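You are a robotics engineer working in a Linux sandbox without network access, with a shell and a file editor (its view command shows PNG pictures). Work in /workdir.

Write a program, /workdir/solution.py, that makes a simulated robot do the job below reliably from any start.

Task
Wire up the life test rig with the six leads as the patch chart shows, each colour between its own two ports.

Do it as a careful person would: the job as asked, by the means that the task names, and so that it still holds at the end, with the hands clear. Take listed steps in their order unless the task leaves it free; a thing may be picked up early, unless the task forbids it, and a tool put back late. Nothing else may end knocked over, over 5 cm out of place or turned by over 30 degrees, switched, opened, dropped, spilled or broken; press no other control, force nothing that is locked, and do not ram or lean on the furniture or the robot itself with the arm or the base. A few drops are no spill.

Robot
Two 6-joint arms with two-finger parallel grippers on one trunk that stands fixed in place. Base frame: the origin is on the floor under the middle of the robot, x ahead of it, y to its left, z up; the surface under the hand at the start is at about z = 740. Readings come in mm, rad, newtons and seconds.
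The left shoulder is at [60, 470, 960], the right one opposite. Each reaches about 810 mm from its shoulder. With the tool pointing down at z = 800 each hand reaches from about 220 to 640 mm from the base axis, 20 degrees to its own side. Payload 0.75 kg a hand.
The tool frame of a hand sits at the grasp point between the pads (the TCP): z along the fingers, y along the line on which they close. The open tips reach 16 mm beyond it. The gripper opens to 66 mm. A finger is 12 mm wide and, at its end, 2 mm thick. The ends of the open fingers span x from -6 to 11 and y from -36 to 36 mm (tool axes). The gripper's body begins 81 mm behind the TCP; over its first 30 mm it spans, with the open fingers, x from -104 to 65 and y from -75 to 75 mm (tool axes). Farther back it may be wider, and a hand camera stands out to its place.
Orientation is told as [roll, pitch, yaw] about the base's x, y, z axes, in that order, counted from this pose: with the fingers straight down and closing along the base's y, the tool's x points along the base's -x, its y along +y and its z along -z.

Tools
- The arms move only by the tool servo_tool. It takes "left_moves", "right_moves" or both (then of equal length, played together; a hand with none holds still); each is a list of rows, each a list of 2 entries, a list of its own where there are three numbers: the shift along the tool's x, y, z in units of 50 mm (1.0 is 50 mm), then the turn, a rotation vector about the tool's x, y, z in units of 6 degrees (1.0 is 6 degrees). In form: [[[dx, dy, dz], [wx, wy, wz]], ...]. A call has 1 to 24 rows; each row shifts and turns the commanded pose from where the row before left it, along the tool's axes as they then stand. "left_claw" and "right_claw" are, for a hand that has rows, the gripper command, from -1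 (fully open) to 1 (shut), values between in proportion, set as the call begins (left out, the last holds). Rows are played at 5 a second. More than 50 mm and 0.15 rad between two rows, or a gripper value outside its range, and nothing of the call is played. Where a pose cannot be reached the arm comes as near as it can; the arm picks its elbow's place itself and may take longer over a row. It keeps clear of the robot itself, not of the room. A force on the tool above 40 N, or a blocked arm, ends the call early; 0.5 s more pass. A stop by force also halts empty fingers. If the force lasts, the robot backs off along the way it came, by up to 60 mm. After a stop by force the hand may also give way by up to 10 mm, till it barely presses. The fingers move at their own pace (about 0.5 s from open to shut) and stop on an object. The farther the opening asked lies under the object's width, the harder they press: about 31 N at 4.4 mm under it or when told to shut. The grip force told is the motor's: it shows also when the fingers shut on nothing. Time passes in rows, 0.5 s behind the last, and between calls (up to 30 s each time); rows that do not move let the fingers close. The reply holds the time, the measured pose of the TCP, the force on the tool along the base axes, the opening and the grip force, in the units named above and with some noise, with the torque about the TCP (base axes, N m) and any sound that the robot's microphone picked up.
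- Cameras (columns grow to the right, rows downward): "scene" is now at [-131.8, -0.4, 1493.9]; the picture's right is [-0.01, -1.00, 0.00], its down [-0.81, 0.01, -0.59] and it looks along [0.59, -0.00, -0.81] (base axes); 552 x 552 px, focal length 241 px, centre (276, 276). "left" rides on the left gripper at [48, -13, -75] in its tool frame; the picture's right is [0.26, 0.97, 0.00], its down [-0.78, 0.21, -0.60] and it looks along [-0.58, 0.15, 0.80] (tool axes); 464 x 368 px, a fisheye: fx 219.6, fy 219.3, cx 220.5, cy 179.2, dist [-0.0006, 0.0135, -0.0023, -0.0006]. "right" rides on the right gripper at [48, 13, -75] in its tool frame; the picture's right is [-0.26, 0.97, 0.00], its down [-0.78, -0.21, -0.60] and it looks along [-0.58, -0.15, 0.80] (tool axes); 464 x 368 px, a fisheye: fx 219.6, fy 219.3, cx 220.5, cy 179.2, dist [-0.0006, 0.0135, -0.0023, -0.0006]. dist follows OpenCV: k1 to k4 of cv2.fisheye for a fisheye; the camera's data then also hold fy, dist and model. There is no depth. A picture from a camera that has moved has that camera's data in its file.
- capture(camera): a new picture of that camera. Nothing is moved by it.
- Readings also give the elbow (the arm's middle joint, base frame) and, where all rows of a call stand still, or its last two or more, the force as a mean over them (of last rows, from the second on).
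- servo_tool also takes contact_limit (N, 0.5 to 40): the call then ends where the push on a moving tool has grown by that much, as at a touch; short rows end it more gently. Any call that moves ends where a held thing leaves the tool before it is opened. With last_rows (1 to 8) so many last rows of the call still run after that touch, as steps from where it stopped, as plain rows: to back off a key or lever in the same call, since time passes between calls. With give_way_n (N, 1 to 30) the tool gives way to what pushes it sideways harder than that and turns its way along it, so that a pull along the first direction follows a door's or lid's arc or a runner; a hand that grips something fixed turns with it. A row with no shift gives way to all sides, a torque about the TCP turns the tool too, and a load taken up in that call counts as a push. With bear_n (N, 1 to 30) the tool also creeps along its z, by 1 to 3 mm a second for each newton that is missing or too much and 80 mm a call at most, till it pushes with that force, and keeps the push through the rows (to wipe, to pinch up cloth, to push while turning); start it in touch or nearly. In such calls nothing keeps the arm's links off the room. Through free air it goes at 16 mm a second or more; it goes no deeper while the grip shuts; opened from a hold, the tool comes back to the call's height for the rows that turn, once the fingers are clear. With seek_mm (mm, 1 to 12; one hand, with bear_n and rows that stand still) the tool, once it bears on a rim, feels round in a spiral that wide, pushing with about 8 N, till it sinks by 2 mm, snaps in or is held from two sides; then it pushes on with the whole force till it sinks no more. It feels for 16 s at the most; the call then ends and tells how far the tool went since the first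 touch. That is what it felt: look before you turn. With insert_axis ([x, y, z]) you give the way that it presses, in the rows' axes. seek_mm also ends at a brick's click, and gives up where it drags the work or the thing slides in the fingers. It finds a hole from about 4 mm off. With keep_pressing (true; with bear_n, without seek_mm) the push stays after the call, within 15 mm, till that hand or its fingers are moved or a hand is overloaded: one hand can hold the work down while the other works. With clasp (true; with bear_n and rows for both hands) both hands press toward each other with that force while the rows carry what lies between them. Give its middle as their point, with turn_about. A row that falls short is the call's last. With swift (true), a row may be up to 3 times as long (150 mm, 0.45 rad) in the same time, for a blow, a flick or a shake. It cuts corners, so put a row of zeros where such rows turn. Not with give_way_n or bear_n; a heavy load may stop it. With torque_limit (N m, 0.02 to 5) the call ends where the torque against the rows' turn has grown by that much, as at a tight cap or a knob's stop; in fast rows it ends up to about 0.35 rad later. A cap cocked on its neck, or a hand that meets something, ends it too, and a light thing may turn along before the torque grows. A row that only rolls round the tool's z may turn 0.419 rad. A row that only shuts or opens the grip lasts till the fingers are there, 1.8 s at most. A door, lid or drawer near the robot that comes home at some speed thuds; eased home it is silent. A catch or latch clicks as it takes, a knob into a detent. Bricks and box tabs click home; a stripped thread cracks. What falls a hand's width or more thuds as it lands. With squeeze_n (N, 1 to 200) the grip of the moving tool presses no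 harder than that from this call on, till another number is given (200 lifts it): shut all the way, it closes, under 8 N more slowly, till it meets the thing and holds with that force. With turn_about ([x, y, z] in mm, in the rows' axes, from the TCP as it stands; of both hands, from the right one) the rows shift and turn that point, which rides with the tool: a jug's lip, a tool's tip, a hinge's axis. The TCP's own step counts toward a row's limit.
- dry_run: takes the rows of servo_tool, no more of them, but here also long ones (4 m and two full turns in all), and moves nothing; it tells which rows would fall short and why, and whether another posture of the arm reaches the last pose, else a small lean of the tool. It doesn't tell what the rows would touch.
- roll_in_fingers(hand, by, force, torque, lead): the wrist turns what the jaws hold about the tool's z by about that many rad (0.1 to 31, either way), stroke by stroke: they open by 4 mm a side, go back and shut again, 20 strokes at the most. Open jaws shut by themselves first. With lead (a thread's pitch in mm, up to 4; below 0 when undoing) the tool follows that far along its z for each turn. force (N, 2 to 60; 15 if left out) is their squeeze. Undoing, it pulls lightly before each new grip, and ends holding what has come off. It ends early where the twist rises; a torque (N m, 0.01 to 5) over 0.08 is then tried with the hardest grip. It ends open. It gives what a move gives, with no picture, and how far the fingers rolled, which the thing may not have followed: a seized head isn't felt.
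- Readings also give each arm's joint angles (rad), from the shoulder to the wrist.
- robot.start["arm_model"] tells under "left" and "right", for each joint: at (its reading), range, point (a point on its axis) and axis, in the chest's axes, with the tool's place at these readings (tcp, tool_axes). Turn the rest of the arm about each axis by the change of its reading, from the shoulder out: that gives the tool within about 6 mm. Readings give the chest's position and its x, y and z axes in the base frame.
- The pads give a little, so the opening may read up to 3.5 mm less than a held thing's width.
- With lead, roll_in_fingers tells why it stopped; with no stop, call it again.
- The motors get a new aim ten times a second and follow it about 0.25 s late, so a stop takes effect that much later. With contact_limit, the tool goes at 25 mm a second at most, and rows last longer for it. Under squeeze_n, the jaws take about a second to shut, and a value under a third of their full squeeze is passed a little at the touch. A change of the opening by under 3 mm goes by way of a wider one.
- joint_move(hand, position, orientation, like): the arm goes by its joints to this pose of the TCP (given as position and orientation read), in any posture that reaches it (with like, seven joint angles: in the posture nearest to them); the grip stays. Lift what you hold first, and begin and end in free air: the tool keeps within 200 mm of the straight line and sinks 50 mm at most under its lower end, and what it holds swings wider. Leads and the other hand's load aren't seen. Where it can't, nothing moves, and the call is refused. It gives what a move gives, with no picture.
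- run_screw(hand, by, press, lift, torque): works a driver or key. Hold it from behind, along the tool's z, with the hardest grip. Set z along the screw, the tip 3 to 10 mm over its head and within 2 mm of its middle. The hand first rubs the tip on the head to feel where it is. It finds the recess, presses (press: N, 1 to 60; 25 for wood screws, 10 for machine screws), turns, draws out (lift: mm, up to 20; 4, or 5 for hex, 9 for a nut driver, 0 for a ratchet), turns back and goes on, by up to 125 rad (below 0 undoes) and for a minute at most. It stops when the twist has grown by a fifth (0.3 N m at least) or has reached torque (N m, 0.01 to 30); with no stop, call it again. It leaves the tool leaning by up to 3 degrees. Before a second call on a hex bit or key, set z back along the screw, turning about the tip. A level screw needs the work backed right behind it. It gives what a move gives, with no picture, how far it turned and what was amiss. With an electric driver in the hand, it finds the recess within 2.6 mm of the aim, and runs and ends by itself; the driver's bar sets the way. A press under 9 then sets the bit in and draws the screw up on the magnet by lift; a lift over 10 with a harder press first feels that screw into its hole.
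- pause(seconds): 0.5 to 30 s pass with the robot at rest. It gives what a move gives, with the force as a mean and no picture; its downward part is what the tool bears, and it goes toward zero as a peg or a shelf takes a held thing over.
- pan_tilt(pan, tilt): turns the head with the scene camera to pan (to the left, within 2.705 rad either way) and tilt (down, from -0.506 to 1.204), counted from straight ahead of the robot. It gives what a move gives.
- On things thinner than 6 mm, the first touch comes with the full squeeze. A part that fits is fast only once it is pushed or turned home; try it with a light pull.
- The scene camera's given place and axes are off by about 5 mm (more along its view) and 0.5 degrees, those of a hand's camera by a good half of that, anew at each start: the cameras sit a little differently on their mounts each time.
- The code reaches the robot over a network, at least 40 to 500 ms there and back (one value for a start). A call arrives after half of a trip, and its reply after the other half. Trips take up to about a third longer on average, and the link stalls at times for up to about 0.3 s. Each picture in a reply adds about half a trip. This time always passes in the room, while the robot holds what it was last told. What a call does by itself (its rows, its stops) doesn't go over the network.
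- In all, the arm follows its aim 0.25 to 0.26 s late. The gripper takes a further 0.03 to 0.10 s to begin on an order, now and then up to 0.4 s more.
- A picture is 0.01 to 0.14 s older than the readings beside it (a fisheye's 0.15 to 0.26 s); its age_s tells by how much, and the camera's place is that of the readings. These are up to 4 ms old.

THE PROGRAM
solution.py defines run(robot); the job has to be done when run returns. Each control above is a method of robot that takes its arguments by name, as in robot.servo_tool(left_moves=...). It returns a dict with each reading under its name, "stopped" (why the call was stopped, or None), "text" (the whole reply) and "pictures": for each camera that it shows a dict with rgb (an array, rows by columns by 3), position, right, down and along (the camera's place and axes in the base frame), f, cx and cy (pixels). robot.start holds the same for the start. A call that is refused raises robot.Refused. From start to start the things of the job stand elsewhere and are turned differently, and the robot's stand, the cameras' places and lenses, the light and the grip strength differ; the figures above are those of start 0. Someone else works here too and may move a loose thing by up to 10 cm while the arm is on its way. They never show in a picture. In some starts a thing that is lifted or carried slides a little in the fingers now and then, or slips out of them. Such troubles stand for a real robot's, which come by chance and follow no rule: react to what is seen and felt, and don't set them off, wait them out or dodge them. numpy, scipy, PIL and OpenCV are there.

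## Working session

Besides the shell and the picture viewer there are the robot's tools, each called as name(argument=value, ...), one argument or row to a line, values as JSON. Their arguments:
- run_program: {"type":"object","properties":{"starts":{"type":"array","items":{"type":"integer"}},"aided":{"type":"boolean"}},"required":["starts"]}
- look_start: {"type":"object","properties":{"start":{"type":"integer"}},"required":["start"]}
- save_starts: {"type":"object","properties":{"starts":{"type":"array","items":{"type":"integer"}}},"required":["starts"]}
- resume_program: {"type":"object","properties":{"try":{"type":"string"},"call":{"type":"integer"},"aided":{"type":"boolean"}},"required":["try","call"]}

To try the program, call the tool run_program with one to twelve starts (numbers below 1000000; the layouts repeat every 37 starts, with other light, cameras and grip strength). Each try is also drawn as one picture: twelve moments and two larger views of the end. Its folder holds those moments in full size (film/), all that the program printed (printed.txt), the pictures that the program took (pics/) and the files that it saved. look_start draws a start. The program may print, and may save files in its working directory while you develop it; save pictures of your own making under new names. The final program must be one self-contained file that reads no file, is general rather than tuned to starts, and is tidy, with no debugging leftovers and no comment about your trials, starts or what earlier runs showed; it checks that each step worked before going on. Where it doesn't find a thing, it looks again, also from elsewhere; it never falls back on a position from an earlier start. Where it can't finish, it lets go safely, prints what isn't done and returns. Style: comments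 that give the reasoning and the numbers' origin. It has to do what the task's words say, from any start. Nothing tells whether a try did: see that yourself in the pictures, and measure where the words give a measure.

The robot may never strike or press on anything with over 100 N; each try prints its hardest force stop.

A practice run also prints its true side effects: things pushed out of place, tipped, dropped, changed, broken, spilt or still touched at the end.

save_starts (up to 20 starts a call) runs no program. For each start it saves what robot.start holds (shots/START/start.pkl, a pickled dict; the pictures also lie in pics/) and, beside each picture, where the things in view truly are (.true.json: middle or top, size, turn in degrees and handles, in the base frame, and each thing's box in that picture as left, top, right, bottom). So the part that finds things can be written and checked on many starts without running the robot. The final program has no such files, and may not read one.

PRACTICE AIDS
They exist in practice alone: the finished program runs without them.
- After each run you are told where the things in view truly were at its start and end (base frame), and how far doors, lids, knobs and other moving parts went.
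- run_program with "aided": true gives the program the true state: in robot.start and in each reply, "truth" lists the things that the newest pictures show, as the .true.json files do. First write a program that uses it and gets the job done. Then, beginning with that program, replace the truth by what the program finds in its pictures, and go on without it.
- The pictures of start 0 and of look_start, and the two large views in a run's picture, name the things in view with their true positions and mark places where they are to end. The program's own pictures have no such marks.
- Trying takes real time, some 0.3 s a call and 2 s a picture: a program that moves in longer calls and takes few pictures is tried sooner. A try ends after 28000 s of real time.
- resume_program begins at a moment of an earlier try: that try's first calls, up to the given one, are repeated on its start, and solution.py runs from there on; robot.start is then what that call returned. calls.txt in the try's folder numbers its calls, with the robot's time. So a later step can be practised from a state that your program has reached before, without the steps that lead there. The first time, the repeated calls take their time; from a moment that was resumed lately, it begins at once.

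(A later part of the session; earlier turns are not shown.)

```bash
cd /workdir && cat src/j_insert.py
```

```text
# ---------------------------------------------------------------------------
# Plugging in. A port takes the pin from about 1.5 mm off, and a joint that is
# asked for a small step sticks and then slips by more than that. So turn and
# elbow are set above the panel, and the shoulder alone brings the pin down.
# ---------------------------------------------------------------------------
SHOULDER = np.eye(6)[1]
ABOVE = 12.0  # height of the pin for looking and lining up; the arm's height scatters by 3 mm
BESIDE = 11.0  # from a port's middle to the plain panel: its ring has a radius of 7 mm
STANDING = 0.018  # how far the shoulder's aim lies above that of a descent, for it to stand


class PinGuess:
    """How far the pin may truly be from where it seems, ahead of the camera and to its left. The camera sees
    the panel at 23 degrees, so that a pixel is 1.3 mm ahead and 0.5 mm across. Each miss narrows that down."""

    def __init__(self, ray):
        self.axes, self.offsets = rot_z(bearing(ray)), level_grid((0, 0), (6, 4), 0, 0.25)
        self.odds = (1 + np.sum((self.offsets[..., :2] / [2.4, 1.6]) ** 2, -1)) ** -3

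    def best(self):
        # The port's mouth and the scatter of a descent together spread a try over about 1 mm.
        return self.axes @ self.offsets.reshape(-1, 3)[ndimage.gaussian_filter(self.odds, 4, mode="constant").argmax()]

    def missed(self, seeming):
        """Take in that the pin stood on the panel when it seemed to be this far from the port."""
        apart = norm((seeming @ self.axes + self.offsets)[..., :2], axis=-1)
        self.odds *= 1 - 0.85 * np.exp(-(apart / 1.4) ** 4)


class Insertion:
    """The way of a held plug into a socket. `goal` is the socket's place as this arm's readings count."""

    def __init__(self, cell, arm, socket, grip):
        self.cell, self.arm, self.socket, self.grip, self.goal = cell, arm, socket, grip, socket.place
        self.posture = self.choose_posture()
        self.lead = LEAD[1].copy()  # aim less reading: after a stroke, and for the shoulder after a descent
        # While the shoulder goes down, the elbow slips inward and the turn follows the roll of the forearm.
        self.drift = rot_z(bearing(self.goal - arm.shoulder)) @ [-0.9, 0.6 + 0.5 * np.sign(self.posture[3]), 0]
        self.eye = None  # the camera's place in the latest picture
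        self.idle = LEAD[1].copy()  # aim less reading at which the lowered pin would just not press
        self.seated = cell.link.seated
        self.leeway = 3.0  # by how much the pin's distance from the camera may be misjudged

    def choose_posture(self):
        posture = upright_posture(self.cell.bench, self.arm, self.socket, self.grip)
        if posture is None or not LEAN - 0.4 < self.grip.lean < LEAN + 0.14:
            raise Trouble("the plug sits askew in the fingers")
        return posture

    def tip(self, q=None):
        return self.arm.point(self.grip.tip, q)

    def depth(self):
        return (self.goal - self.tip())[2]

    def snapped(self):
        return self.cell.link.seated > self.seated

    def swung(self, q, height):
        """These joint angles with the shoulder turned so that the pin is this high above the panel."""
        tip = self.tip(q)
        return q + SHOULDER * (tip[2] - self.goal[2] - height) / norm((tip - self.arm.shoulder)[:2])

    def over(self, place, height):
        """Joint angles with the plug upright over a place on the panel."""
        return self.swung(self.arm.bring(self.posture, self.grip.tip, place, self.grip.upright, -UP, (1, 1, 1, 0.3, 1, 1)), height)

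    def beside(self):
        """The places on the panel to either side of the port, as far as the hand has room there."""
        across = BESIDE * self.arm.pose(self.posture)[1][:, 1]
        places = [self.goal + across * self.arm.sign, self.goal - across * self.arm.sign]
        rooms = [min(self.cell.bench.clearance(self.arm, *self.arm.pose(self.over(place, 0)), 14), 6) for place in places]
        return [place for room, place in sorted(zip(rooms, places), key=lambda pair: -pair[0]) if room > 0 or room == max(rooms)]

    def play(self, way, **options):
        stopped = self.arm.play(way, **options)
        if self.arm.reading("opening") < 8:
            raise Trouble("the plug slipped out of the fingers")
        return stopped

    def approach(self, via=()):
        self.cell.travel(self.arm, self.over(self.beside()[0], ABOVE + 3), via=via)
        self.lead[1] = self.idle[1] = np.clip(self.arm.lead[1, 1], -0.016, 0.0)
        self.seated = self.cell.link.seated
        self.sight()
        self.measure((5, 1.5), 0.3, 20)
        self.straighten()

    def sight(self):
        """Take a picture and place the port by the print round it. The plug is in the same picture, so that the
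        arm's own errors drop out."""
        tag(self.socket.colour, self.grip)
        view, box = self.arm.look(), self.socket.box
        for boxes, shift, turn in ((self.cell.bench.boxes, 2, 0.015), ([box], 3, 0.03), (self.cell.bench.boxes, 4, 0.04)):
            true, found = locate(view, boxes, shift, turn, box) or (None, [])
            if sum(match[0] is box for match in found) >= 2:
                break
        else:
            # With most of the print hidden, a few clear marks near the port will do.
            found = [match for match in match_marks(view, [box], 14) if match[3] > 0.75]
            true = found and view.moved(view_change(view, found, 2, 0.012))
            note("  few marks", len(found))
        goal = view.position + view.axes @ true.axes.T @ (self.socket.place - true.position) if true else None
        if goal is None or norm(goal - self.socket.place) > 9:
            note("  unseen", goal)
            self.cell.jolted = True
            raise Trouble("the panel is not where it was")
        self.goal, self.eye = goal, view.position
        self.grip.take(view, *self.arm.pose())

    def measure(self, *freedom):  # DEV
        contrast = self.grip.measure(*freedom)  # DEV
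        note("sight goal", self.goal - self.socket.place, "tip", self.grip.tip, self.grip.lean - LEAN, contrast, "off", self.off(self.tip()))  # DEV

    def off(self, p):  # DEV
        return (p - self.goal) @ rot_z(bearing(self.arm.pose()[1][:, 2]))  # DEV

    def straighten(self):
        """Set the plug upright if it has turned out to lean by more than the port forgives."""
        if norm(self.arm.pose()[1] @ self.grip.upright + UP) > 0.09:
            note("  straighten")
            self.posture = self.choose_posture()
            self.arm.move(self.swung(self.arm.q, ABOVE + 3), self.over(self.tip() * [1, 1, 0] + self.goal[2] * UP, ABOVE + 3), step=10)
            self.sight()

    def lap(self):
        """Lead the pin round the port, lightly on the panel. This pushes aside any cable that the plug's body,
        whose corners reach 9 mm out, would come down on. The lap grows each time that a cable was in the way."""
        arm, radius = self.arm, min(16 + 3 * self.socket.snags, 22)
        self.socket.snags += 1
        self.line_up(self.beside()[0], 2.5)
        self.lower(1)
        start, centre = self.tip() - self.goal, np.r_[self.goal[:2], min(self.tip()[2] - 0.5, self.goal[2])]
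        # Outward first: the shoulder then goes on descending, as it did.
        sense, way = np.sign(np.cross(start, self.goal - arm.shoulder)[2]), [arm.q]
        for turn in bearing(start) + sense * np.linspace(0.25, 2 * np.pi + 0.1, 20):
            for place in centre + np.outer(np.linspace(radius, 9, 4), heading(turn)):
                q = arm.bring(way[-1], self.grip.tip, place)
                if (q[2] > LOWEST[2] - 0.05 and self.socket.box.distance(place) < -7
                        and self.cell.bench.clearance(arm, *arm.pose(q + SHOULDER * -0.005), 12) > 0):
                    break
            way.append(q)
        # Friction is made up for joint by joint; left to the shoulder, it would press with 12 N and pivot the plug.
        backlash = np.array([0.006, 0.8 * arm.rising, 0.012, 0, 0, 0])
        self.play([q + self.idle - backlash * (q < before) for before, q in zip(way, way[1:])])
        note("  lap", radius, self.off(self.tip()))

    def feel(self):
        """Set the pin on the panel beside the port. A picture tells the direction to its tip but hardly the
        distance; now the tip is where that line meets the panel. Gives False if it stands on something else."""
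        grip = self.grip
        for place in self.beside():
            self.line_up(place, 2.5)
            self.lower(5)
            if self.depth() > 2.5:
                self.lower(4)
            self.sight()
            self.measure((3, 1), 0.15, 20)
            farther = norm(self.tip() - self.eye) * self.depth() / (self.tip() - self.eye)[2]
            note("FEEL", farther)
            # A cable under the pin makes it seem 10 mm farther.
            if farther < 6:
                # If it is nearer than a misjudgement explains, the plug has pivoted in the pads, 29 mm behind its tip.
                grip.lean -= min(farther + self.leeway, 0) / 29
                if grip.lean > LEAN + 0.25:
                    raise Trouble("the plug has pivoted in the fingers")
                grip.tip += farther * unit(grip.tip - grip.view.position)
                self.measure((1, 0.6), 0.12, 0)
                grip.tip += (grip.tip - grip.view.position) * self.depth() / (self.tip() - self.eye)[2]
                self.leeway = 1.0
                self.straighten()
                return True
        return False

    def line_up(self, target, tolerance=0.7):
        """Set turn and elbow so that the shoulder will swing the pin on to a place on the panel.

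        A stroke that is run again ends within about 0.7 mm of the same place, so it is repeated
        with its end corrected by a part of what it missed.
        """
        arm, back, target = self.arm, np.array([-0.014, 0, -0.026, 0, 0, 0]), target - self.drift
        for k in range(7):
            miss = self.tip(self.swung(arm.q, 0)) - target
            note("  miss", self.off(miss + self.goal)[:2], -self.depth())
            if norm(miss[:2]) < tolerance + 0.15 * k and self.depth() < -3:
                return
            want = self.swung(arm.bring(arm.q, self.grip.tip, target), ABOVE - 2)
            if k:
                self.lead[[0, 2]] = np.clip(self.lead + 0.65 * (want - arm.q), LEAD[1] - 0.02, LEAD[1] + 0.02)[[0, 2]]
            aim = np.r_[(want + self.lead)[:3] - STANDING * SHOULDER[:3], arm.aim[3:]]
            first = aim + SHOULDER * np.interp(want[1] - arm.q[1], (-0.006, -0.003, 0.008, 0.012), (STANDING - arm.rising, 0, 0, STANDING))
            # The pin leaves the panel before it moves along it.
            lift = [arm.aim + SHOULDER * (first - arm.aim)] if self.depth() > -3 else []
            if self.play(lift + [first + back] * 2 + [aim + back * t for t in (0.55, 0.3, 0.1, 0)]):
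                self.cell.jolted = True
                raise Trouble("the hand met something")
            if lift:
                arm.rising = np.clip(arm.rising + 0.5 * (arm.q - want)[1], 0.035, 0.058)
        if norm((self.tip(self.swung(arm.q, 0)) - target)[:2]) > 4:
            raise Trouble("something holds the hand off the port")

    def lower(self, force):
        """Bring the pin down by the shoulder alone, till it presses with about this force. If it comes to rest
        above the panel, friction may hold back more than was thought; that is borne out if it then goes on."""
        arm, lead, steps = self.arm, self.idle[1], (0.45, 0.65, 0.8, 0.9, 1)
        self.idle = np.where(SHOULDER, lead, arm.aim - arm.q)
        for _ in range(3):
            before = self.depth()
            goal = arm.pushing(self.swung(arm.q, min(-before, 0)), self.grip.tip, -force * UP)[1] + lead
            self.play([arm.aim + SHOULDER * (goal - arm.aim[1]) * t for t in steps])
            note("  entry", self.off(self.tip()), lead * 1000)
            if self.depth() < before + 0.7:
                break
            self.idle[1] = lead
            if self.depth() > -0.8:
                break
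            lead, steps = min((arm.aim - arm.q)[1], lead + 0.012, 0.02), (0.7, 1)

    def push(self, drift, force=6.0):
        """Push, harder step by step, till the plug snaps in (at about 9 N) or sinks no more.

        A plug pivots in the fingers, and jams in the port once it leans. So the hand is held over the port:
        where it entered, but for the share `drift` of its offset, which is put down to the plug's lean.
        """
        arm, trim = self.arm, 0.0
        forward = unit(arm.pose()[1][:, 2] * [1, 1, 0])
        entry = (self.tip() - self.goal) @ forward
        for _ in range(8):
            before, q, snapped = self.depth(), arm.q, self.snapped()
            # Till the port has caught the pin, steering would only slide it over the panel.
            if before > 1.5:
                miss = entry * np.interp(before, (3, 7), (1, 1 - drift)) - (self.tip() - self.goal) @ forward
                trim = np.clip(trim + 0.6 * miss, -2.5, 2.5)
                q = arm.bring(q, self.grip.tip, self.tip() - 3 * UP + (miss + trim) * forward, self.grip.upright, -UP, np.ones(6))
            aim = arm.pushing(q, self.grip.tip, -force * UP) + self.idle - [0, 0, 0.004, 0, 0, 0]
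            stopped = self.play(list(np.linspace(arm.aim, aim, 3)[1:]))
            note("  push", force, self.off(self.tip()), stopped or "")
            if snapped or stopped or not -2 < self.depth() < PIN + 4:
                return
            if self.snapped():
                force = max(force + 2, 11)
            # The rim's funnel may still guide a pin that has sunk into it; the plain panel does not.
            elif self.depth() < before + 0.8 and force >= (6 if self.depth() < 0.4 else 12 if self.depth() < 3 else 15):
                return
            else:
                force = min(force + 3, 15)

    def ease(self):
        """Stop pressing, and hold the plug so lightly for a moment that the port sets it straight."""
        self.play([self.arm.rest()] * 2)
        try:
            self.play([self.arm.aim] * 4, opening=0, squeeze_n=1.5)
        finally:
            self.arm.play([self.arm.aim] * 2, opening=0, squeeze_n=200)
        note("  eased", self.off(self.tip()))

    def pull(self):
        """Draw the pin straight out. Gives False if the plug holds against a light pull."""
        arm = self.arm
        self.play([arm.rest()] * 2)
        # An aim 26 mm above the soft arm pulls with 10 to 15 N.
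        for _ in range(3):
            if self.depth() > -4:
                above = np.r_[self.tip()[:2], self.goal[2] + ABOVE]
                arm.move(arm.bring(arm.q, self.grip.tip, above, self.grip.upright, -UP, np.ones(6)), step=6)
                note("  pull", self.off(self.tip()))
        return self.depth() < 8

    def standing(self):
        """How high the plug's body stands above the panel, to 0.5 mm. Pushing slides it in the pads by 1 mm at most."""
        self.play([self.arm.rest()] * 2)
        with contextlib.suppress(Trouble):
            self.sight()
            self.measure((1, 1), 0.09, 29)
        note("standing", PIN - self.depth())
        return PIN - self.depth()

    def home(self):
        """Whether the plug's body sits on the panel, if need be after one more push. The snap comes
        2 mm short of that, so it is heard with a cable under the body, too."""
        if self.standing() < 1.1:
            return True
        self.ease()
        self.push(0.0, 14)
        return self.standing() < 1.1

    def loosen(self):
        """Work the plug out with a circling hand; pulled straight, it would wedge and lift its box. If it holds,
        or has come to sit on a cable four times over, push it in as far as it goes and give False."""
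        arm, upright = self.arm, self.grip.upright
        for force, sway in ((9, 5), (12, 5), (15, 7), (18, 7)):
            if self.depth() > 3 and self.socket.snags < 4:
                way = [arm.bring(arm.q, self.grip.tip, self.tip() + sway * heading(turn), upright, arm.pose()[1] @ upright, np.ones(6))
                       for turn in np.arange(1, 16) * np.pi / 4]
                lead = arm.rest() - arm.q - STANDING * SHOULDER
                self.play([arm.pushing(q, self.grip.tip, force * UP) + lead for q in way + [arm.q] * 2])
                note("  draw", force, self.off(self.tip()))
        if self.depth() < 3:
            arm.move(self.swung(arm.q, ABOVE))
            return True
        self.ease()
        self.push(0.0, 14)
        print(f"the {self.socket} does not go quite home")
        return False

    def peck(self, guess):
        """Try the likeliest place for the port, and ease the plug on if it jams. Gives how deep the pin went at first."""
        self.line_up(self.goal - guess.best())
        self.lower(3)
        entry = self.tip() - self.goal
        self.push(0.4)
        depth = self.depth()
        for _ in range(2):
            if not self.snapped() and 5 < self.depth() < PIN + 4:
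                self.ease()
                self.push(0.0)
        note("PECK", depth, self.snapped(), self.depth(), "seen", entry @ guess.axes, guess.best() @ guess.axes, 0)
        if -2 < depth < 3:
            guess.missed(entry)
        return depth

    def run(self):
        """Plug in and let go. What a touch on the panel has told of the pin is trusted for three tries."""
        guess, trust = PinGuess(self.tip() - self.eye), 0
        for _ in range(9):
            depth = -np.inf
            if trust or self.feel():
                depth, trust = self.peck(guess), (trust or 3) - 1
            # A plug that leans jams within 8.5 mm; a cable stops it above the panel or deeper.
            snagged = self.snapped() or not -2 < depth < 8.5
            if not snagged and depth < 3:
                continue
            if (self.snapped() or not self.pull()) and (self.home() or not self.loosen()):
                return self.release()
            if depth > PIN + 4:
                break
            if self.arm.adrift:
                self.approach()
            trust, self.seated = 0, self.cell.link.seated
            self.sight()
            self.measure((5, 1), 0.3, 29)
            if snagged:
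                self.lap()
            self.straighten()
        self.arm.move(self.swung(self.arm.q, ABOVE))
        raise Trouble("the plug does not go in")

    def release(self):
        """Let go of the seated plug. The fingers leave along themselves, so that they slide out from under the cable."""
        arm = self.arm
        self.socket.filled, self.cell.held = True, None
        arm.play([arm.rest()] * 2)
        arm.play([arm.aim], opening=22)
        tcp, axes = arm.pose()
        arm.move(arm.bring(arm.q, np.zeros(3), tcp - 40 * axes[:, 2] + 15 * UP), step=15)
        # A cable may have come to lie over the camera, and would drag a box along if the hand left sideways.
        # Pulled straight up, beyond its reach, it slips off or comes unplugged, which the next survey finds.
        if arm.move(self.swung(arm.q, 200)):
            note("HOOKED")
            self.cell.jolted = True
```

```bash
cd /workdir && sed -n 180,275p src/k_job.py
```

```text
                # Spinning the wrist twists the cable.
                total = cost + 6 * (q[:, 5] - (grasp.arm.q if self.cell.held else grasp.joints(plug, 0))[5]) ** 2
            else:
                total = cost + trails[grasp.arm]
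            total = np.where(reached, total + awkward, np.inf)
            worth = np.argsort(total)[:min(600, np.sum(total < best[0]))]
            fits = worth[grasp.closed().possible(self.bench, places[worth], turns[worth], room=8)]
            if len(fits):
                best = total[fits[0]], grasp, Plug(plug.colour, places[fits[0]], turns[fits[0]], 1.0)
        note("staging", best[0])
        return best

    def landing_costs(self, colour, arm, start):
        """For each place of the floor, how bad it is for letting down the second plug of a lead that hangs over `start`."""
        places = self.floor()
        reach = norm((places - arm.shoulder)[..., :2], axis=-1)
        # It swings and lands up to 4 cm off, and on its way it must not catch on a box.
        passing = np.min([self.room(start + (places - start) * t) for t in np.linspace(0.2, 1, 9)], axis=0)
        return (0.15 * np.maximum(75 - self.room(places), 0) ** 2 + 4 * np.maximum(self.cell.front + 75 - places[..., 0], 0)
                + 900 * self.ground.clutter(places, 25, colour) + 2 * np.maximum(-passing, 0) + 5 * np.maximum(reach - 610, 0))

    def landing_for_port(self, colour, arm, start, socket, taker):
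        """Where the second plug is best left while the first goes into a socket, for the taker to fetch it."""
        places, turns = self.poses()
        out = (places[:, :, 0] - socket.place) * [1, 1, 0]
        outward = np.abs(wrap(turns - bearing(out)[..., None])) <= np.pi / 24
        cost = 700 * (1 - (self.chances([Grasp(taker)], places, turns, outward) * outward).max(-1))
        # From the hand over the port, the cable reaches 280 mm along the bench.
        cost += 9 * np.maximum(norm(out, axis=-1) - 280, 0) + 1.5 * np.maximum(250 - norm(out, axis=-1), 0)
        # The cable is to run neither under the hand nor over another box.
        back = bearing(-arm.pose(upright_posture(self.bench, arm, socket))[1][:, 2])
        cost += 200 * np.maximum(0.9 - np.abs(wrap(bearing(out) - back)), 0)
        for t in (0.4, 0.6, 0.8):
            cost += 25 * sum(box.distance(socket.place + t * out) < 0 for box in self.bench.boxes if box is not socket.box)
        # It touches down a little farther out, and is drawn straight from there.
        costs, touches = self.landing_costs(colour, arm, start), places[:, :, 0] + 45 * unit(out)
        best = np.unravel_index((cost + (costs + self.on_floor(costs, touches)) / 2).argmin(), cost.shape)
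        return places[best][0], touches[best]

    def trails(self, colour, arm, start, places, turns):
        """For plugs that are to lie so, the cost of the best way to lay out the cable, and where the second plug
        then lands. All of the cable is laid out, since slack curls into loops; it may bend once."""
        bends, short = np.array(list(itertools.product(np.arange(-1.6, 1.61, 0.2), (0, 40, 80)))).T
        bend = (places - STRAIGHT * heading(turns))[:, None]
        ends = bend - (LEAD_LENGTH + 10 - STRAIGHT - short)[:, None] * heading(turns[:, None] + bends)
        cost = self.on_floor(self.landing_costs(colour, arm, start), ends) + 50 * bends ** 2 + 0.03 * short ** 2
        floor = self.floor()
        under = 50 * np.clip(1 - self.room(floor) / 15, 0, 4) + 150 * self.ground.clutter(floor, 12, colour)
        for points in [bend + t * (places[:, None] - bend) for t in (0.3, 0.6)] + [bend + t * (ends - bend) for t in np.arange(0, 1, 0.2)]:
            # A cable may lie nearer to the bench's edge than a plug.
            cost += self.on_floor(under, points + np.clip(floor[-1, 0, 0] - points[..., :1], 0, 25) * [1, 0, 0])
        return cost.min(1), ends[np.arange(len(ends)), cost.argmin(1)]

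    def plan(self, plugs, ground, taker):
        """Choose a plug and a grasp. Gives them with the plug as it is to be laid first, or with None to go straight on."""
        options = []
        for plug in plugs:
            beside = plug.place + corners((-12, -4, 4), (-13, -9, 0, 9, 13), (0,)) @ rot_z(plug.angle).T
            cost = 3 * (1 - self.credit(plug)) + 5 * ground.clutter(beside, 2, plug.colour).mean() + 0.8 * self.shunning(plug.place)
            if Grasp(taker).possible(self.bench, [plug.place], [plug.angle], SPARE / 2, 4)[0]:
                options.append((cost + self.failures(plug, Grasp(taker)), plug, None))
            # If it cannot be laid for the taker, the other arm may lay it better for itself first.
            options += [(cost + (1.5 if arm is taker else 6), plug, arm) for arm in self.arms]
        least, best = np.inf, None
        for _, plug, arm in sorted(options, key=lambda option: option[0]):
            # Beyond a cost of 1000 the cable would not come to lie on free ground.
            if least < 1000 or best and self.tried and arm not in (None, taker):
                break
            cost, grasp, laid = self.staging(plug, self.givers(plug), arm) if arm else (0, Grasp(taker), None)
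            if cost < least:
                least, best = cost, (plug, grasp, laid)
        return best

    # ---- taking, carrying and laying ----

    def touch_down(self, grasp, plug, opening=None):
        """Lower the fingertips on to the bench, so that their height is certain, and stop pressing.
        Gives how far above the bench they stand."""
        arm = grasp.arm
        stopped = arm.move(grasp.joints(plug, 20), step=15, opening=opening) or arm.move(grasp.joints(plug, 6), step=9)
        if not stopped and (arm.pose()[0] - grasp.pose(plug.place, plug.angle)[0])[2] < 10.5:
            # The farther the arm reaches, the softer it is and the deeper it has to aim.
            arm.move(grasp.joints(plug, -2 - norm((plug.place - arm.shoulder)[:2]) / 120), step=5)
        arm.play([arm.rest()])
        miss = arm.pose()[0] - grasp.pose(plug.place, plug.angle)[0]
        note("touch", miss @ rot_z(plug.angle))
        return miss[2]

    @staticmethod
    def neighbours(ground, plug):
        """How far from a plug's left and right side the next plug begins, and whether anything at all lies within the jaws."""
        across, gaps, crowded = np.arange(8, 28.0), [], False
        for side in (1, -1):
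            beside = plug.place + corners((-14, -8, -2, 4), side * across, (0,)) @ rot_z(plug.angle).T
            taken = ground.clutter(beside, 0.8).reshape(4, -1)
            # What is 7 mm wide is no cable.
```

```bash
cd /workdir && cat t_ho.py fake.py ed.py; cat src/e_plug.py
```

```text
from fake import *
from sh import pics,dec
import dev
class LL:
    now=''
    def keep(s): pass
    def say(s,*a): print(*map(fmt,a))
dev.L=LL()
cell=cell_from('runs/054_start252/state68.pkl',30); job=Job(cell); b=cell.bench
P=[p for p in pics('54_252') if p['cam']=='scene']; v=View(dec(P[4])).moved(cell.head_shift); job.ground=job.whole(v)
plug=Plug('black',np.array([285,-434,746.5]),3.01,1.0)
g=job.givers(plug); print([(x.arm.side,round(x.turn,1),round(x.tilt,2),round(c)) for x,c in g.items()])
places,turns=job.poses(); tips=places+(BODY/2+PIN)*heading(turns)
room=np.minimum(job.room(places),job.room(tips)); free=(room>18)&(tips[...,0]>cell.front+25)
print(places[0,0,0],places[-1,-1,0])
Lft,R=cell.arms
ch=job.chances([Grasp(Lft)],places,turns,free); lifts=[Grasp(Lft,turn,tilt) for tilt in TILTS for turn in (0,np.pi)]
ch2=0.65*job.chances(lifts,places,turns,free,1)
for turn in (0,np.pi):
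  for tilt in TILTS:
    gr=Grasp(R,turn,tilt); ok=np.zeros(free.shape,bool); ok[free]=gr.possible(b,places[free],turns[free],room=8)
    ok2=np.zeros(free.shape,bool); ok2[free]=gr.possible(b,places[free],turns[free],room=-1000)
    i=np.unravel_index((np.maximum(ch,ch2)*ok).argmax(),ok.shape); j=np.unravel_index((np.maximum(ch,ch2)*ok2).argmax(),ok.shape)
    print(round(turn,1),round(tilt,2),ok.sum(),(ch*ok).max().round(2),(ch2*ok).max().round(2),places[i],turns[i].round(2),'| no room check',(np.maximum(ch,ch2)*ok2).max().round(2),places[j],turns[j].round(2))
print([fmt(x.pose) for x in b.boxes])
for tilt in (0.44,0.65,0.8,0.95):
  gr=Grasp(R,0,tilt)
  for p,a in (((307,162),1.31),((287,162),1.2),((267,162),1.2),((287,182),1.2),((287,202),1.2),((267,142),1.2),((247,142),1.2)):
    p=np.array([*p,746.5]); tcp,ax=gr.pose(p,a); q,r=R.joints_for(tcp,ax)
    parts,cloud=hand_shape(1,27); cl=tcp+cloud@ax.T
    i=(np.abs(places[:,0,0,0]-p[0]).argmin(),np.abs(places[0,:,0,1]-p[1]).argmin(),np.abs(turns[0,0]-a).argmin())
    print(tilt,p[:2],q,r,[round(s.gap(cl).min()) for s in b.solids],ch[i].round(2),ch2[i].round(2))
# kinematic stand-in for smoke tests of the planning code (no pictures of its own)
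import pickle
from dev import *
import dev
class Fake:
    class Refused(Exception): pass
    def __init__(s,start=1):
        s.start=pickle.load(open(f'/workdir/shots/{start}/start.pkl','rb')); s.r=dict(s.start); s.r['text']=''; s.r['stopped']=None
        s.sh={h:np.add(s.r['chest position'],s.r['arm_model'][h]['point'][1]) for h in('left','right')}; s.pose={}; s.rowsn=0; s.swifts=0
    def put(s,h,p,R):
        sign=1 if h=='right' else -1
        q=posture(p-s.sh[h],R); s.pose[h]=(p,R)
        if np.isnan(q).any(): print('fake: unreachable'); return
        yaw,pitch,roll=Rotation.from_matrix(R@tool_axes(0)).as_euler('ZYX')
        s.r=dict(s.r); s.r[h+'_position']=list(p); s.r[h+'_orientation']=[roll,pitch,yaw]; s.r[h+'_joint angles']=[sign*q[0],q[1],0,q[2],sign*q[3],q[4],sign*q[5]]
    def joint_move(s,hand,position,orientation,like=None):
        s.put(hand,np.array(position),tool_axes(orientation[2],orientation[1],orientation[0])); return s.r
    def servo_tool(s,**k):
        for h in('left','right'):
            if h+'_moves' in k:
                p,R=s.pose[h]
                assert 1<=len(k[h+'_moves'])<=24
                for a,b in k[h+'_moves']:
                    f=3 if k.get('swift') else 1; assert norm(a)<=f and norm(b)*rad(6)<=0.15*f,(a,b)
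                    s.swifts+=f==3
                    p=p+R@np.array(a)*50; R=R@rot_of(np.array(b)*rad(6)); s.rowsn+=1
                s.put(h,p,R)
                if h+'_claw' in k: s.r[h+'_opening']=max(33*(1-k[h+'_claw']),12)
        s.r['clock']=s.rowsn/5
        return s.r
def cell_from(state,start=1):
    link=Link(Fake(start)); cell=Cell(link,mk())
    for a in cell.arms: a.jump(cell.park_pose(a))
    restore(cell,state)
    for a in cell.arms: a.jump(cell.park_pose(a)); cell.parked.add(a)
    return cell
def sub(f,a,b,n=1):
    s=open(f).read(); assert s.count(a)>=1,(f,a); assert n!=1 or s.count(a)==1,(f,a,s.count(a)); open(f,'w').write(s.replace(a,b))
A,B,C,E,G,H,I,J,K=['src/'+n+'.py' for n in 'a_geom b_arm c_box e_plug g_hand h_held i_cell j_insert k_job'.split()]
# ---------------------------------------------------------------------------
# Plugs lying about. Measured in close pictures: a pin of 14 x 4 mm, a body of
# 30 x 13 x 13 mm and a tail of 10 mm, on a cable 4 mm thick.
# ---------------------------------------------------------------------------
PIN, BODY, THICK = 14.0, 30.0, 13.0
# log(red / green) and log(blue / green) of each plastic against the mat. Shade leaves them alone.
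HUES = {"red": (1.1, 0.0), "yellow": (0.3, -0.95), "blue": (-0.45, 0.75), "green": (-0.65, -0.3), "grey": (0.13, 0.08)}


class Plug:
    """A plug lying flat: the middle of its body and the direction of its pin."""

    def __init__(self, colour, place, angle, score):
        self.colour, self.place, self.angle, self.score = colour, np.array(place, float), angle, score

    @property
    def tip(self):
        return self.shifted(BODY / 2 + PIN, 0).place

    def shifted(self, ahead, left):
        return Plug(self.colour, self.place + rot_z(self.angle) @ [ahead, left, 0], self.angle, self.score)


def colour_evidence(rgb, seen, step, pixel):
    """For each lead's colour, a map of how much a level view looks like it (0 to 1)."""
    light = np.log(cv2.GaussianBlur(rgb, (0, 0), 0.6) + 6)
    hue = light[..., [0, 2]] - light[..., 1:2]
    hue -= np.median(hue[seen], axis=0)
    maps = {}
    for colour, direction in HUES.items():
        size, (u, v) = norm(direction), unit(np.array(direction))
        maps[colour] = np.clip((hue @ [u, v] - 1.2 * np.abs(hue @ [-v, u]) - min(0.04, 0.12 * size)) / (0.85 * size), 0, 1)
    # White and black share the hue of grey, and are lighter and no lighter than the mat round them.
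    plain = maps.pop("grey") * np.clip(1.3 - 3 * np.max(list(maps.values()), axis=0), 0, 1)
    grey = light.mean(2)
    grey = np.where(seen, grey, np.median(grey[seen]))
    grey = (grey - cv2.medianBlur((grey * 45).astype(np.uint8), 2 * int(22 / step) + 1) / 45).astype(np.float32)
    # Where the camera is overexposed, white loses that hue.
    glaring = np.clip((rgb.max(2) - 230) / 20, 0, 1) * np.clip((rgb.min(2) - 160) / 30, 0, 1)
    maps["white"] = np.clip((grey - 0.05) / 0.7, 0, 1) * np.clip(2 * plain, glaring, 1)
    # The cameras' sharpening draws a dark line, two pixels wide, round light things.
    halo = cv2.dilate(cv2.GaussianBlur(grey, (0, 0), 2.5 / step), np.ones([2 * int(2.5 * pixel / step) + 1] * 2))
    maps["black"] = plain * np.clip(0.6 - 3 * grey, 0, 1) * np.clip(2.2 - 3 * halo, 0, 1)
    return {colour: (m * seen).astype(np.float32) for colour, m in maps.items()}


def plug_pattern(angle, step, blur, colour):
    """Maps centred on a plug's body: its shape, the part that counts, and the room before its pin."""
    own = level_grid((0, 0), [step * (44 // step)] * 2, 0, step / 2) @ rot_z(angle)
    s, t = own[..., 0], np.abs(own[..., 1])
    behind = -s - BODY / 2
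    shape = (np.abs(s) < BODY / 2) & (t < THICK / 2 + 0.5) | (behind > 0) & (t < np.maximum(4 - 0.15 * behind, 2))
    # The steel pin has the hue of the white and black plugs.
    shape = shape + {"white": 0.5, "black": 0.3}.get(colour, 0) * ((s > BODY / 2) & (s < BODY / 2 + PIN) & (t < 2))
    shape = cv2.GaussianBlur(shape.astype(np.float32), (0, 0), 2 * blur / step)
    maps = shape, (s > -40) & (s < 34) & (t < 13 + blur), (s > 28) & (s < 42) & (t < 5)
    return [m[::2, ::2].ravel().astype(np.float32) for m in maps]


class Ground:
    """A level patch of a picture, as a map of the leads' colours. `cover` hides parts of it."""

    def __init__(self, view, centre, half, cover):
        self.view, z = view, TABLE + THICK / 2
        self.pixel = norm(np.r_[centre[:2], z] - view.position) / view.focal[0]
        self.step = float(np.clip(0.7 * self.pixel, 1.0, 2.2))
        self.grid = level_grid(centre[:2], np.add(half, 44), z, self.step)
        self.seen = view.shows(view.pixels(self.grid), 2)
        coarse = self.grid[1::2, 1::2]
        # The camera's place is known to about 3 mm.
        hidden = np.any([solid.hides(view.position, coarse, 3.0) for solid in cover], axis=0).astype(np.uint8)
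        self.seen &= cv2.resize(hidden, self.seen.shape[::-1], interpolation=cv2.INTER_NEAREST) == 0
        self.seen[0, 0] = True
        self.evidence = colour_evidence(view.sample(view.rgb, self.grid).astype(np.float32), self.seen, self.step, self.pixel)

    def at(self, image, points):
        cells = (self.grid[0, 0, :2] - np.asarray(points)[..., :2]) / self.step
        return ndimage.map_coordinates(image, np.moveaxis(cells, -1, 0), order=1, mode="nearest")

    def clutter(self, points, blur, but=None):
        """How much of the ground round these points is covered by leads."""
        leads = np.max([m for colour, m in self.evidence.items() if colour != but], axis=0)
        return self.at(cv2.GaussianBlur(np.clip(2 * leads - 0.3, 0, 1), (0, 0), blur / self.step), points)

    def traces(self, colour):
        """Places on the lead of this colour; first those at which it runs out of sight."""
        lead = cv2.GaussianBlur(self.evidence[colour], (0, 0), 4 / self.step)
        worth = lead * (0.05 + cv2.GaussianBlur(1.0 - self.seen, (0, 0), 10 / self.step))
        return self.grid[lead > 0.1][np.argsort(-worth[lead > 0.1])[::8]]

    def plugs(self, colour, expected=None):
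        """The plugs of a colour that lie here, the likeliest first. Pin and tail look much alike, so a match
        that points against an `expected` plug counts the less, the more clearly that one was seen."""
        evidence, step = self.evidence[colour], self.step
        angles = np.arange(0, 2 * np.pi, rad(10))
        shape, mask, room = np.stack([plug_pattern(a, step, 0.5 + 0.55 * self.pixel, colour) for a in angles], -1)
        edge = int(44 // step)
        windows = [np.lib.stride_tricks.sliding_window_view(m, [2 * edge + 1] * 2) for m in (evidence, self.seen.astype(np.float32))]
        places = np.argwhere(cv2.GaussianBlur(evidence, (0, 0), 4 / step)[edge:-edge, edge:-edge] > 0.2)
        scores = np.zeros((len(angles), *evidence.shape), np.float32)
        for part in np.array_split(places, len(places) // 500 + 1):
            e, v = (w[part[:, 0], part[:, 1]].reshape(len(part), len(mask)) for w in windows)
            # Correlation over the seen part only. A match counts less if it is faint, if it is half
            # hidden, or if it goes on beyond the pin, as a cable or a crack does.
            count, sum_e, sum_s = v @ mask + 1, e @ mask, v @ (shape * mask)
            together = e @ (shape * mask) - sum_e * sum_s / count
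            spread_e = np.maximum(e ** 2 @ mask - sum_e ** 2 / count, 0) + 0.002 * count
            spread_s = np.maximum(v @ (shape ** 2 * mask) - sum_s ** 2 / count, 1)
            strength = np.maximum(together / spread_s, 1e-3)
            shown = np.minimum(sum_s / (shape * mask).sum(0), count / mask.sum(0) + 0.2)
            goes_on = e @ room / (v @ room + 1) / strength
            scores[:, part[:, 0] + edge, part[:, 1] + edge] = (
                together / np.sqrt(spread_e * spread_s) * np.minimum(strength / 0.45, 1) ** 0.5
                * np.minimum(shown + 0.1, 1) * np.clip(1.05 - 0.6 * goes_on, 0.7, 1)).T
        if expected:
            scores[np.cos(angles - expected.angle) < -0.5] *= np.interp(expected.score, (0.65, 0.9), (1, 0.65))
        best, found = scores.max(0), []
        for y, x in np.argwhere((best == cv2.dilate(best, np.ones([2 * int(9 / step) + 1] * 2))) & (best > 0.45)):
            k = scores[:, y, x].argmax()
            around = scores[np.arange(k - 1, k + 2) % len(angles), y - 1:y + 2, x - 1:x + 2].max(axis=(1, 2))
            angle = angles[k] + rad(10) * vertex(*around)
            place = self.grid[0, 0] - step * np.r_[peak_of(best, y, x)[::-1], 0]
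            # A cable has a plug's colour and length, but leaves most of its width bare.
            body = place + corners(np.arange(-12, 13, 2), np.arange(-5, 6), (0,)) @ rot_z(angle).T
            filled = np.percentile(np.r_[self.at(evidence, body)[self.at(self.seen * 1.0, body) > 0.9], 0], 25)
            found.append(Plug(colour, place, wrap(angle), float(best[y, x] * min(0.65 + 1.2 * filled, 1))))
        found.sort(key=lambda plug: -plug.score)
        # A weaker match that overlaps a plug is that plug's tail or pin.
        return [p for i, p in enumerate(found) if not any(
            np.all(np.abs((p.place - o.place) @ rot_z(o.angle))[:2] < [32, 10]) for o in found[:i])]


def front_edge(view, start):
    """Where the bench's dark rim, or the robot's stand before it, ends the ground in front of x = start."""
    grid = level_grid((start - 160, 0), (160, 250), TABLE, 4.0)
    rows = np.median(view.sample(view.grey(), grid), axis=1)
    dark = np.flatnonzero(rows[4:] < 0.72 * rows[:-4])
    return grid[dark[0] + 3 if len(dark) else 20, 0, 0]
```

```bash
cd /workdir && cat src/i_cell.py src/h_held.py src/d_survey.py
```

```text
# ---------------------------------------------------------------------------
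# Moving about, and getting to know the bench.
# ---------------------------------------------------------------------------
CRUISE = TABLE + 195  # the fingers pass over the arches of the leads that are in
HEAD_POSES = [(0.0, 0.94), (0.1, 1.04), (-0.1, 0.84), (-0.2, 1.0), (0.2, 0.88)]  # pan and tilt; the first shows the whole bench


class Cell:
    """The robot at its bench. One arm works at a time while the other is parked."""

    def __init__(self, link, boxes):
        self.link, self.bench = link, Bench(boxes)
        self.arms = [Arm(link, "left"), Arm(link, "right")]
        self.parked = set()
        self.head_shift = np.zeros(6)  # what the head camera's given pose is off by
        self.front = None  # x of the bench's front edge
        self.held = None  # the grasp in which a plug is held
        self.jolted = False  # whether something has happened that may have shifted a box

    def park_pose(self, arm):
        # Above and beside the leads: out of the other arm's way and out of the head camera's view.
        return arm.joints_for(np.array([290.0, -500.0 * arm.sign, 1020.0]), tool_axes(0))[0]

    def park(self, arm):
        if arm not in self.parked:
            self.travel(arm, self.park_pose(arm))
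            self.parked.add(arm)

    def raised(self, arm, q):
        tcp, axes = arm.pose(q)
        if tcp[2] > CRUISE - 10:
            return q
        above = np.r_[tcp[:2], CRUISE]
        straight, reached = arm.joints_for(above, axes, spare=0)
        return straight if reached and norm(straight - q) < 0.9 else arm.bring(q, np.zeros(3), above)

    def routes(self, arm, goal, via):
        """Ways to a goal, the best first: straight if it is near, else up, across and down; by nearer
        and higher places if the chart or the stand is in the way."""
        a, b = arm.pose()[0], arm.pose(goal)[0]
        up, down = self.raised(arm, arm.q), self.raised(arm, goal)
        detours = [[np.r_[min(a[0], b[0]) - back, (a[1] + b[1]) / 2, max(CRUISE + 30, (a[2] + b[2]) / 2)]] for back in (0, 90)]
        if not via and norm((a - b)[:2]) < 90 and norm(goal - arm.q) < 1.2 and min(a[2], b[2]) < TABLE + 80:
            yield [goal]
        for places in [via] * bool(via) + [[]] + detours:
            between = [arm.passing(q, place) for q, place in zip(np.linspace(up, down, len(places) + 2)[1:], places)]
            route = [arm.q, up, *[q for q in between if q is not None], down, goal]
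            yield [q for before, q in zip(route, route[1:]) if q is not before] or [goal]

    def room(self, arm, route, opening):
        """The least clearance of the hand on a route from where it stands."""
        way = [arm.q] + [q for a, b in zip([arm.q, *route], route) for q in arm.way(a, b, 45)]
        return self.bench.clearance(arm, *map(np.array, zip(*map(arm.pose, way))), opening).min()

    def travel(self, arm, goal, opening=None, via=()):
        for other in self.arms:
            if other is not arm:
                self.park(other)
        self.parked.discard(arm)
        width = int(max(arm.reading("opening"), opening or 0) / 4 + 1) * 4
        for dodge in ([-70, 0, 5], [-30, -70 * arm.sign, 5], [-30, 70 * arm.sign, 5], None):
            if arm.adrift:
                note("adrift")
                arm.move(self.raised(arm, arm.q))
                arm.jump(arm.q)
            start, best = arm.q, (-np.inf, None)
            enough = min(25, *[self.bench.clearance(arm, *arm.pose(q), width) - 3 for q in (start, goal)])
            for route in self.routes(arm, goal, list(via)):
                best = max(best, (self.room(arm, route, width), route), key=lambda option: option[0])
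                if best[0] >= enough:
                    break
            if best[0] < min(enough, 0):
                raise Trouble("no free way for the hand")
            stopped = arm.move(*best[1], step=32 if self.held else 44, opening=opening)
            if self.held and arm.reading("opening") < 8:
                raise Trouble("the plug slipped out of the fingers")
            if not stopped:
                # Friction and sag keep a joint within 0.05 rad of its aim.
                arm.adrift |= np.abs(arm.aim - arm.q - LEAD.mean(0)).max() > 0.06
                return
            note("travel stopped", stopped)
            # Most likely a cable has caught. Pulling on would drag a box, so go back, and slip out on the level.
            self.jolted = True
            passed = np.argmin([norm(arm.pose(q)[0] - arm.pose()[0]) for q in best[1]])
            arm.move(*best[1][:passed][::-1], start)
            if self.held or dodge is None:
                break
            tcp = arm.pose()[0]
            aside = arm.passing(arm.q, tcp + rot_z(bearing(tcp - arm.shoulder)) @ dodge)
            if aside is not None and self.room(arm, [aside], width) > min(enough, 2):
                arm.move(aside, step=15)
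        raise Trouble(stopped)

    def vantage(self, arm, target, distance, pitches, turns):
        """Joint angles from which the hand camera sees a place past its own fingers; None if there are none."""
        camera, sight = np.array([48, 13 * arm.sign, -75]), unit(np.array([-0.2, 0, 1]))
        for pitch, turn in itertools.product(pitches, turns):
            axes = tool_axes(bearing(target - arm.shoulder) - arm.sign * rad(turn), rad(pitch))
            tcp = target - axes @ (camera + distance * sight)
            q, reached = arm.joints_for(tcp, axes)
            if reached and self.bench.clearance(arm, tcp, axes, 68) > 25:
                return q
        return None

    def head_picture(self):
        return View(self.link.capture("scene")).moved(self.head_shift)

    def head_view(self):
        for arm in self.arms:
            self.park(arm)
        return self.head_picture()

    def overview(self):
        """A picture of the bench by the head camera. The boxes are measured anew if one has moved."""
        view = self.head_view()
        for box in self.bench.boxes:
            score, pose = spot_box(view, box, box.pose, (25, 25, 0.09))
            # A panel under its leads correlates by 0.4 to 0.6, and another box's panel nearly as well.
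            if score < 0.5:
                better, place = spot_box(view, box, box.pose, (150, 150, 0.51))
                note("wide", box.name, score, better, place - box.pose)
                if better > max(score + 0.1, 0.45) and all(other.distance(place) > 30 for other in self.bench.boxes if other is not box):
                    score, pose = better, place
            # From here it is placed to 3 mm and 0.04 rad.
            if score > 0.4 and (norm(pose[:2] - box.pose[:2]) > 7 or abs(pose[2] - box.pose[2]) > 0.07):
                note("MOVED", box.name, score, pose - box.pose)
                box.pose, self.jolted = pose, True
        if self.jolted or self.link.seated < sum(socket.filled for socket in self.bench.sockets):
            self.bench.rebuild()
            self.survey()
            view = self.head_view()
        return view

    def survey(self):
        """Place the boxes and both arms to a millimetre, from eight close looks."""
        bench, self.jolted = self.bench, False
        survey, (front, *rear) = Survey(bench.boxes, self.arms), sorted(bench.boxes, key=lambda box: box.pose[0])
        # The hand keeps above the arches of the leads.
        distance = 240 if any(socket.filled for socket in bench.sockets) else 200
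        for arm in self.arms:
            near, far = sorted(rear, key=lambda box: arm.sign * box.pose[1])
            middles = [box.to_base(np.zeros(3)) for box in (front, near, far)]
            for target, pitches, turns in ((middles[0], (10, 0, -10, -20, -30), (45, 30)), (middles[1], (-10, -20, -30), (-10, 0)),
                                           ((middles[1] + middles[2]) / 2, (-45, -55), (25, 35, 15)), (middles[0], (-45, -55), (-25, -35, 0, 25))):
                q = self.vantage(arm, target, distance, pitches, turns)
                if q is not None:
                    self.travel(arm, q, opening=66)
                    tag("survey")
                    located = locate(arm.look(), bench.boxes, 8, 0.08)
                    note("survey", located and len(located[1]))
                    if located:
                        survey.add(arm, *located)
                        survey.fit(5)
                        bench.audit(located[1])
        if len({sight[0] for sight in survey.sights}) < len(self.arms):
            raise Trouble("the hands do not see the boxes")
        survey.fit()
        shift = np.mean([box.pose for box in bench.boxes] - survey.first, axis=0)[:2]
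        self.head_shift[:2] += shift
        bench.chart[:2] += shift
        bench.rebuild()
        note("boxes", [box.pose for box in bench.boxes], "shift", self.head_shift[:2], [arm.error for arm in self.arms])

    def turn_head(self, pan, tilt):
        self.link.call("pan_tilt", pan=pan, tilt=tilt)
        self.link.call("pause", seconds=0.5)
        return self.head_view()

    def prepare(self):
        """Find the boxes and read the chart. Its letters are 4 pixels high, so the evidence of several
        poses of the head is added up till the reading is clear."""
        bench, missing, evidence = self.bench, list(self.bench.boxes), (0, 0)
        for arm in self.arms:
            arm.jump(self.park_pose(arm))
            self.parked.add(arm)
        for pan, tilt in HEAD_POSES:
            view = self.turn_head(pan, tilt)
            # A bare panel correlates by 0.73 or more and the chart by 0.45, but another box's panel by up to 0.7.
            for score, pose, box in sorted([(*spot_box(view, box), box) for box in missing], key=lambda match: -match[0]):
                box.pose = pose
                note(box.name, score, box.pose)
                if score > 0.6 and all(other.distance(pose) > 30 for other in bench.boxes if other not in missing):
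                    missing.remove(box)
            front, *rear = sorted(bench.boxes, key=lambda box: box.pose[0])
            score, chart = spot_chart(view, np.mean([box.pose for box in rear], axis=0))
            if score > 0.35 and not missing:
                bench.chart = chart if bench.chart is None else bench.chart
                evidence = [a + b for a, b in zip(evidence, chart_evidence(view, chart, bench.boxes))]
                (bar_rows, bar_lead), (port_rows, port_lead) = map(best_match, evidence)
                note("chart", score, chart, bar_lead, port_lead, port_rows)
                if min(bar_lead, port_lead) > 0.25:
                    break
        if bench.chart is None:
            raise Trouble("the boxes and the chart are not to be seen")
        colours = dict(zip(bar_rows, BARS))
        for socket, row in zip(bench.sockets, port_rows):
            socket.colour = colours[row]
        self.front = max(front_edge(self.turn_head(*HEAD_POSES[0]), front.pose[0] - 75), STAND + 5)
        note("front", self.front)
        bench.rebuild()
        self.survey()
def held_edges(near, on_edge):
    """Stretches of a held plug's outline, as seen from the side `near` of the fingers' middle plane.

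    Points count along the plug from its tip, across it, and toward the camera; the body's edges are
    rounded by about 1 mm. Gives the points and a weight for each stretch. The tip's weigh most, and
    an edge that goes on beyond the tip counts against the fit.
    """
    edges = [((0, -0.7, 0), (0, 0.7, 0), 1.9)]
    for side in (-1, 1):
        for s, across, weight in ((-14.5, (2, 5), 1.5), (-43.7, (4, 5.3), 0.5)):
            edges.append((*[(s, side * t, 8.3 - t if on_edge else 6) for t in across], weight))
        rim = (8.1 * side, 0) if on_edge else (6.1 * side, -5 * side * near)
        edges += [((a, *rim), (b, *rim), 0.5) for a, b in ((-16, -22), (-24, -32), (-35, -42))]
        edges += [((a, 1.7 * side, 0), (b, 1.7 * side, 0), weight) for a, b, weight in ((-2, -5.5, 1), (-5.5, -9, 1), (1.5, 4, -0.6))]
        edges += [((-1.6, 1.6 * side, 0), (-0.2, 0.7 * side, 0), 1.3), ((-46, 3.3 * side, 0), (-53, 2.6 * side, 0), 0.3)]
    return np.array([np.linspace(a, b, 5) for a, b, _ in edges]), np.array([edge[2] for edge in edges])


class Grip:
    """A plug in the fingers: its pin's tip in the tool's axes, and its angle to the tool's z."""

    def __init__(self, tip, lean, on_edge=False):
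        self.tip, self.lean, self.on_edge = np.array(tip, float), lean, on_edge
        self.view, self.slopes = None, []

    @property
    def upright(self):
        """The line of the tool that is to point straight down: the plug's, as far as the camera clears the panel."""
        return self.frame(min(self.lean, LEAN + 0.03))[0]

    @staticmethod
    def frame(lean):
        return np.array([rot_y(lean)[:, 2], [0, 1, 0], rot_y(lean)[:, 0]])

    def take(self, view, tcp, axes):
        """Keep a picture. The camera rides on the hand, so all pictures show the plug at one place,
        each before another background."""
        self.view = View(view.picture, (view.position - tcp) @ axes, axes.T @ view.axes)
        light = cv2.GaussianBlur(20 * np.sqrt(view.rgb.astype(np.float32) + 4), (0, 0), 0.7)
        self.slopes = [[cv2.Sobel(light, cv2.CV_32F, 1 - k, k) / 8 for k in (0, 1)], *self.slopes[:2]]

    def measure(self, slack, pivot, hinge):
        """Fit the outline to the pictures. The plug may lie off by `slack` along and across itself, and be
        pivoted by up to `pivot` about the point `hinge` mm behind its tip."""
        ways = self.frame(self.lean)[:2]
        points, weights = held_edges(np.sign((self.view.position - self.tip)[1]), self.on_edge)
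        step, pivots = 0.3 if slack[0] > 3 else 0.2, np.arange(-pivot, pivot + 0.01, 0.03)
        # A kinked cable can hold a lying plug's tail up, but hardly its pin.
        pivots = pivots[(self.lean + pivots > LEAN - 0.46) & (self.lean + pivots < LEAN + 0.16)]
        shifts = level_grid((0, 0), step * np.round(np.add(slack, step) / step), 0, step)[..., :2]
        tips = [self.tip + hinge * (self.frame(self.lean + turn) - self.frame(self.lean))[0] for turn in pivots]
        scores = np.zeros((len(pivots), *shifts.shape[:2]))
        ages = 0.6 ** np.arange(len(self.slopes))
        for score, tip, turn in zip(scores, tips, pivots):
            outline = tip + points @ self.frame(self.lean + turn)
            lines = unit(self.view.pixels(outline[:, -1]) - self.view.pixels(outline[:, 0]))
            pixels = self.view.pixels(outline.reshape(-1, 3) + shifts.reshape(-1, 1, 2) @ ways).astype(np.float32)
            for slopes, share in zip(self.slopes, ages / ages.sum()):
                # Slopes are averaged with their signs, so that print behind the plug cancels out.
                right, down = (cv2.remap(slope, pixels, None, cv2.INTER_LINEAR).reshape(-1, *points.shape).mean(2) for slope in slopes)
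                contrast = np.sqrt(norm(right * lines[:, 1:] - down * lines[:, :1], axis=2) + 1) @ weights / weights.sum()
                score += share * contrast.reshape(score.shape)
        likely = scores * (1 - 0.04 * np.sum((shifts / slack) ** 2, -1) - 0.04 * (pivots[:, None, None] / (pivot + 0.01)) ** 2)
        inner = likely[:, 1:-1, 1:-1]
        k, y, x = np.add(np.unravel_index(inner.argmax(), inner.shape), (0, 1, 1))
        self.tip = tips[k] + (shifts[0, 0] - step * peak_of(scores[k], y, x)[::-1]) @ ways
        self.lean += pivots[k]
        return float(scores[k, y, x])
class Survey:
    """The boxes' poses and both arms' errors, fitted together to the print seen by the hands."""

    def __init__(self, boxes, arms):
        self.boxes, self.arms, self.sights = boxes, arms, []
        self.first = np.array([b.pose for b in boxes])
        self.estimate = np.zeros(3 * len(boxes) + len(arms) * len(ARM_SPREAD))

    def add(self, arm, view, found):
        owners = np.array([self.boxes.index(f[0]) for f in found])
        own, pixels = np.array([f[1] for f in found]), np.array([f[2] for f in found])
        points = np.array([b.to_base(c) for b, c, _, _ in found])
        # Beyond the fitted errors a camera's pose scatters by about 1 mm and 0.3 degrees, which
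        # moves all marks of one picture together.
        scatter = np.stack([(view.moved(d).pixels(points) - view.pixels(points)).ravel()
                            for d in np.diag([1.0] * 3 + [0.005] * 3)], -1)
        cov = np.diag(np.repeat(pixel_error([f[3] for f in found]), 2) ** 2) + scatter @ scatter.T
        self.sights.append((arm, arm.q.copy(), view.picture, owners, own, pixels, np.linalg.inv(np.linalg.cholesky(cov))))

    def split(self, x):
        return self.first + x[:self.first.size].reshape(-1, 3), x[self.first.size:].reshape(len(self.arms), -1)

    def misses(self, x):
        poses, errors = self.split(x)
        rows = []
        for arm, q, picture, owners, own, pixels, whiten in self.sights:
            points = np.stack([b.to_base(own, p) for b, p in zip(self.boxes, poses)])[owners, np.arange(len(own))]
            seen = arm.view(picture, q, errors[self.arms.index(arm)]).pixels(points)
            rows.append((whiten @ (seen - pixels).ravel()).reshape(-1, 2))
        return np.concatenate(rows)

    def fit(self, rounds=8):
        # The head camera placed the boxes to about 10 mm and 3 degrees.
        spread = np.r_[np.tile([10, 10, 0.05], len(self.boxes)), np.tile(ARM_SPREAD, len(self.arms))]
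        self.estimate = solve(self.misses, spread, self.estimate, rounds)
        poses, errors = self.split(self.estimate)
        for box, pose in zip(self.boxes, poses):
            box.pose = pose
        for arm, error in zip(self.arms, errors):
            arm.error = error
```

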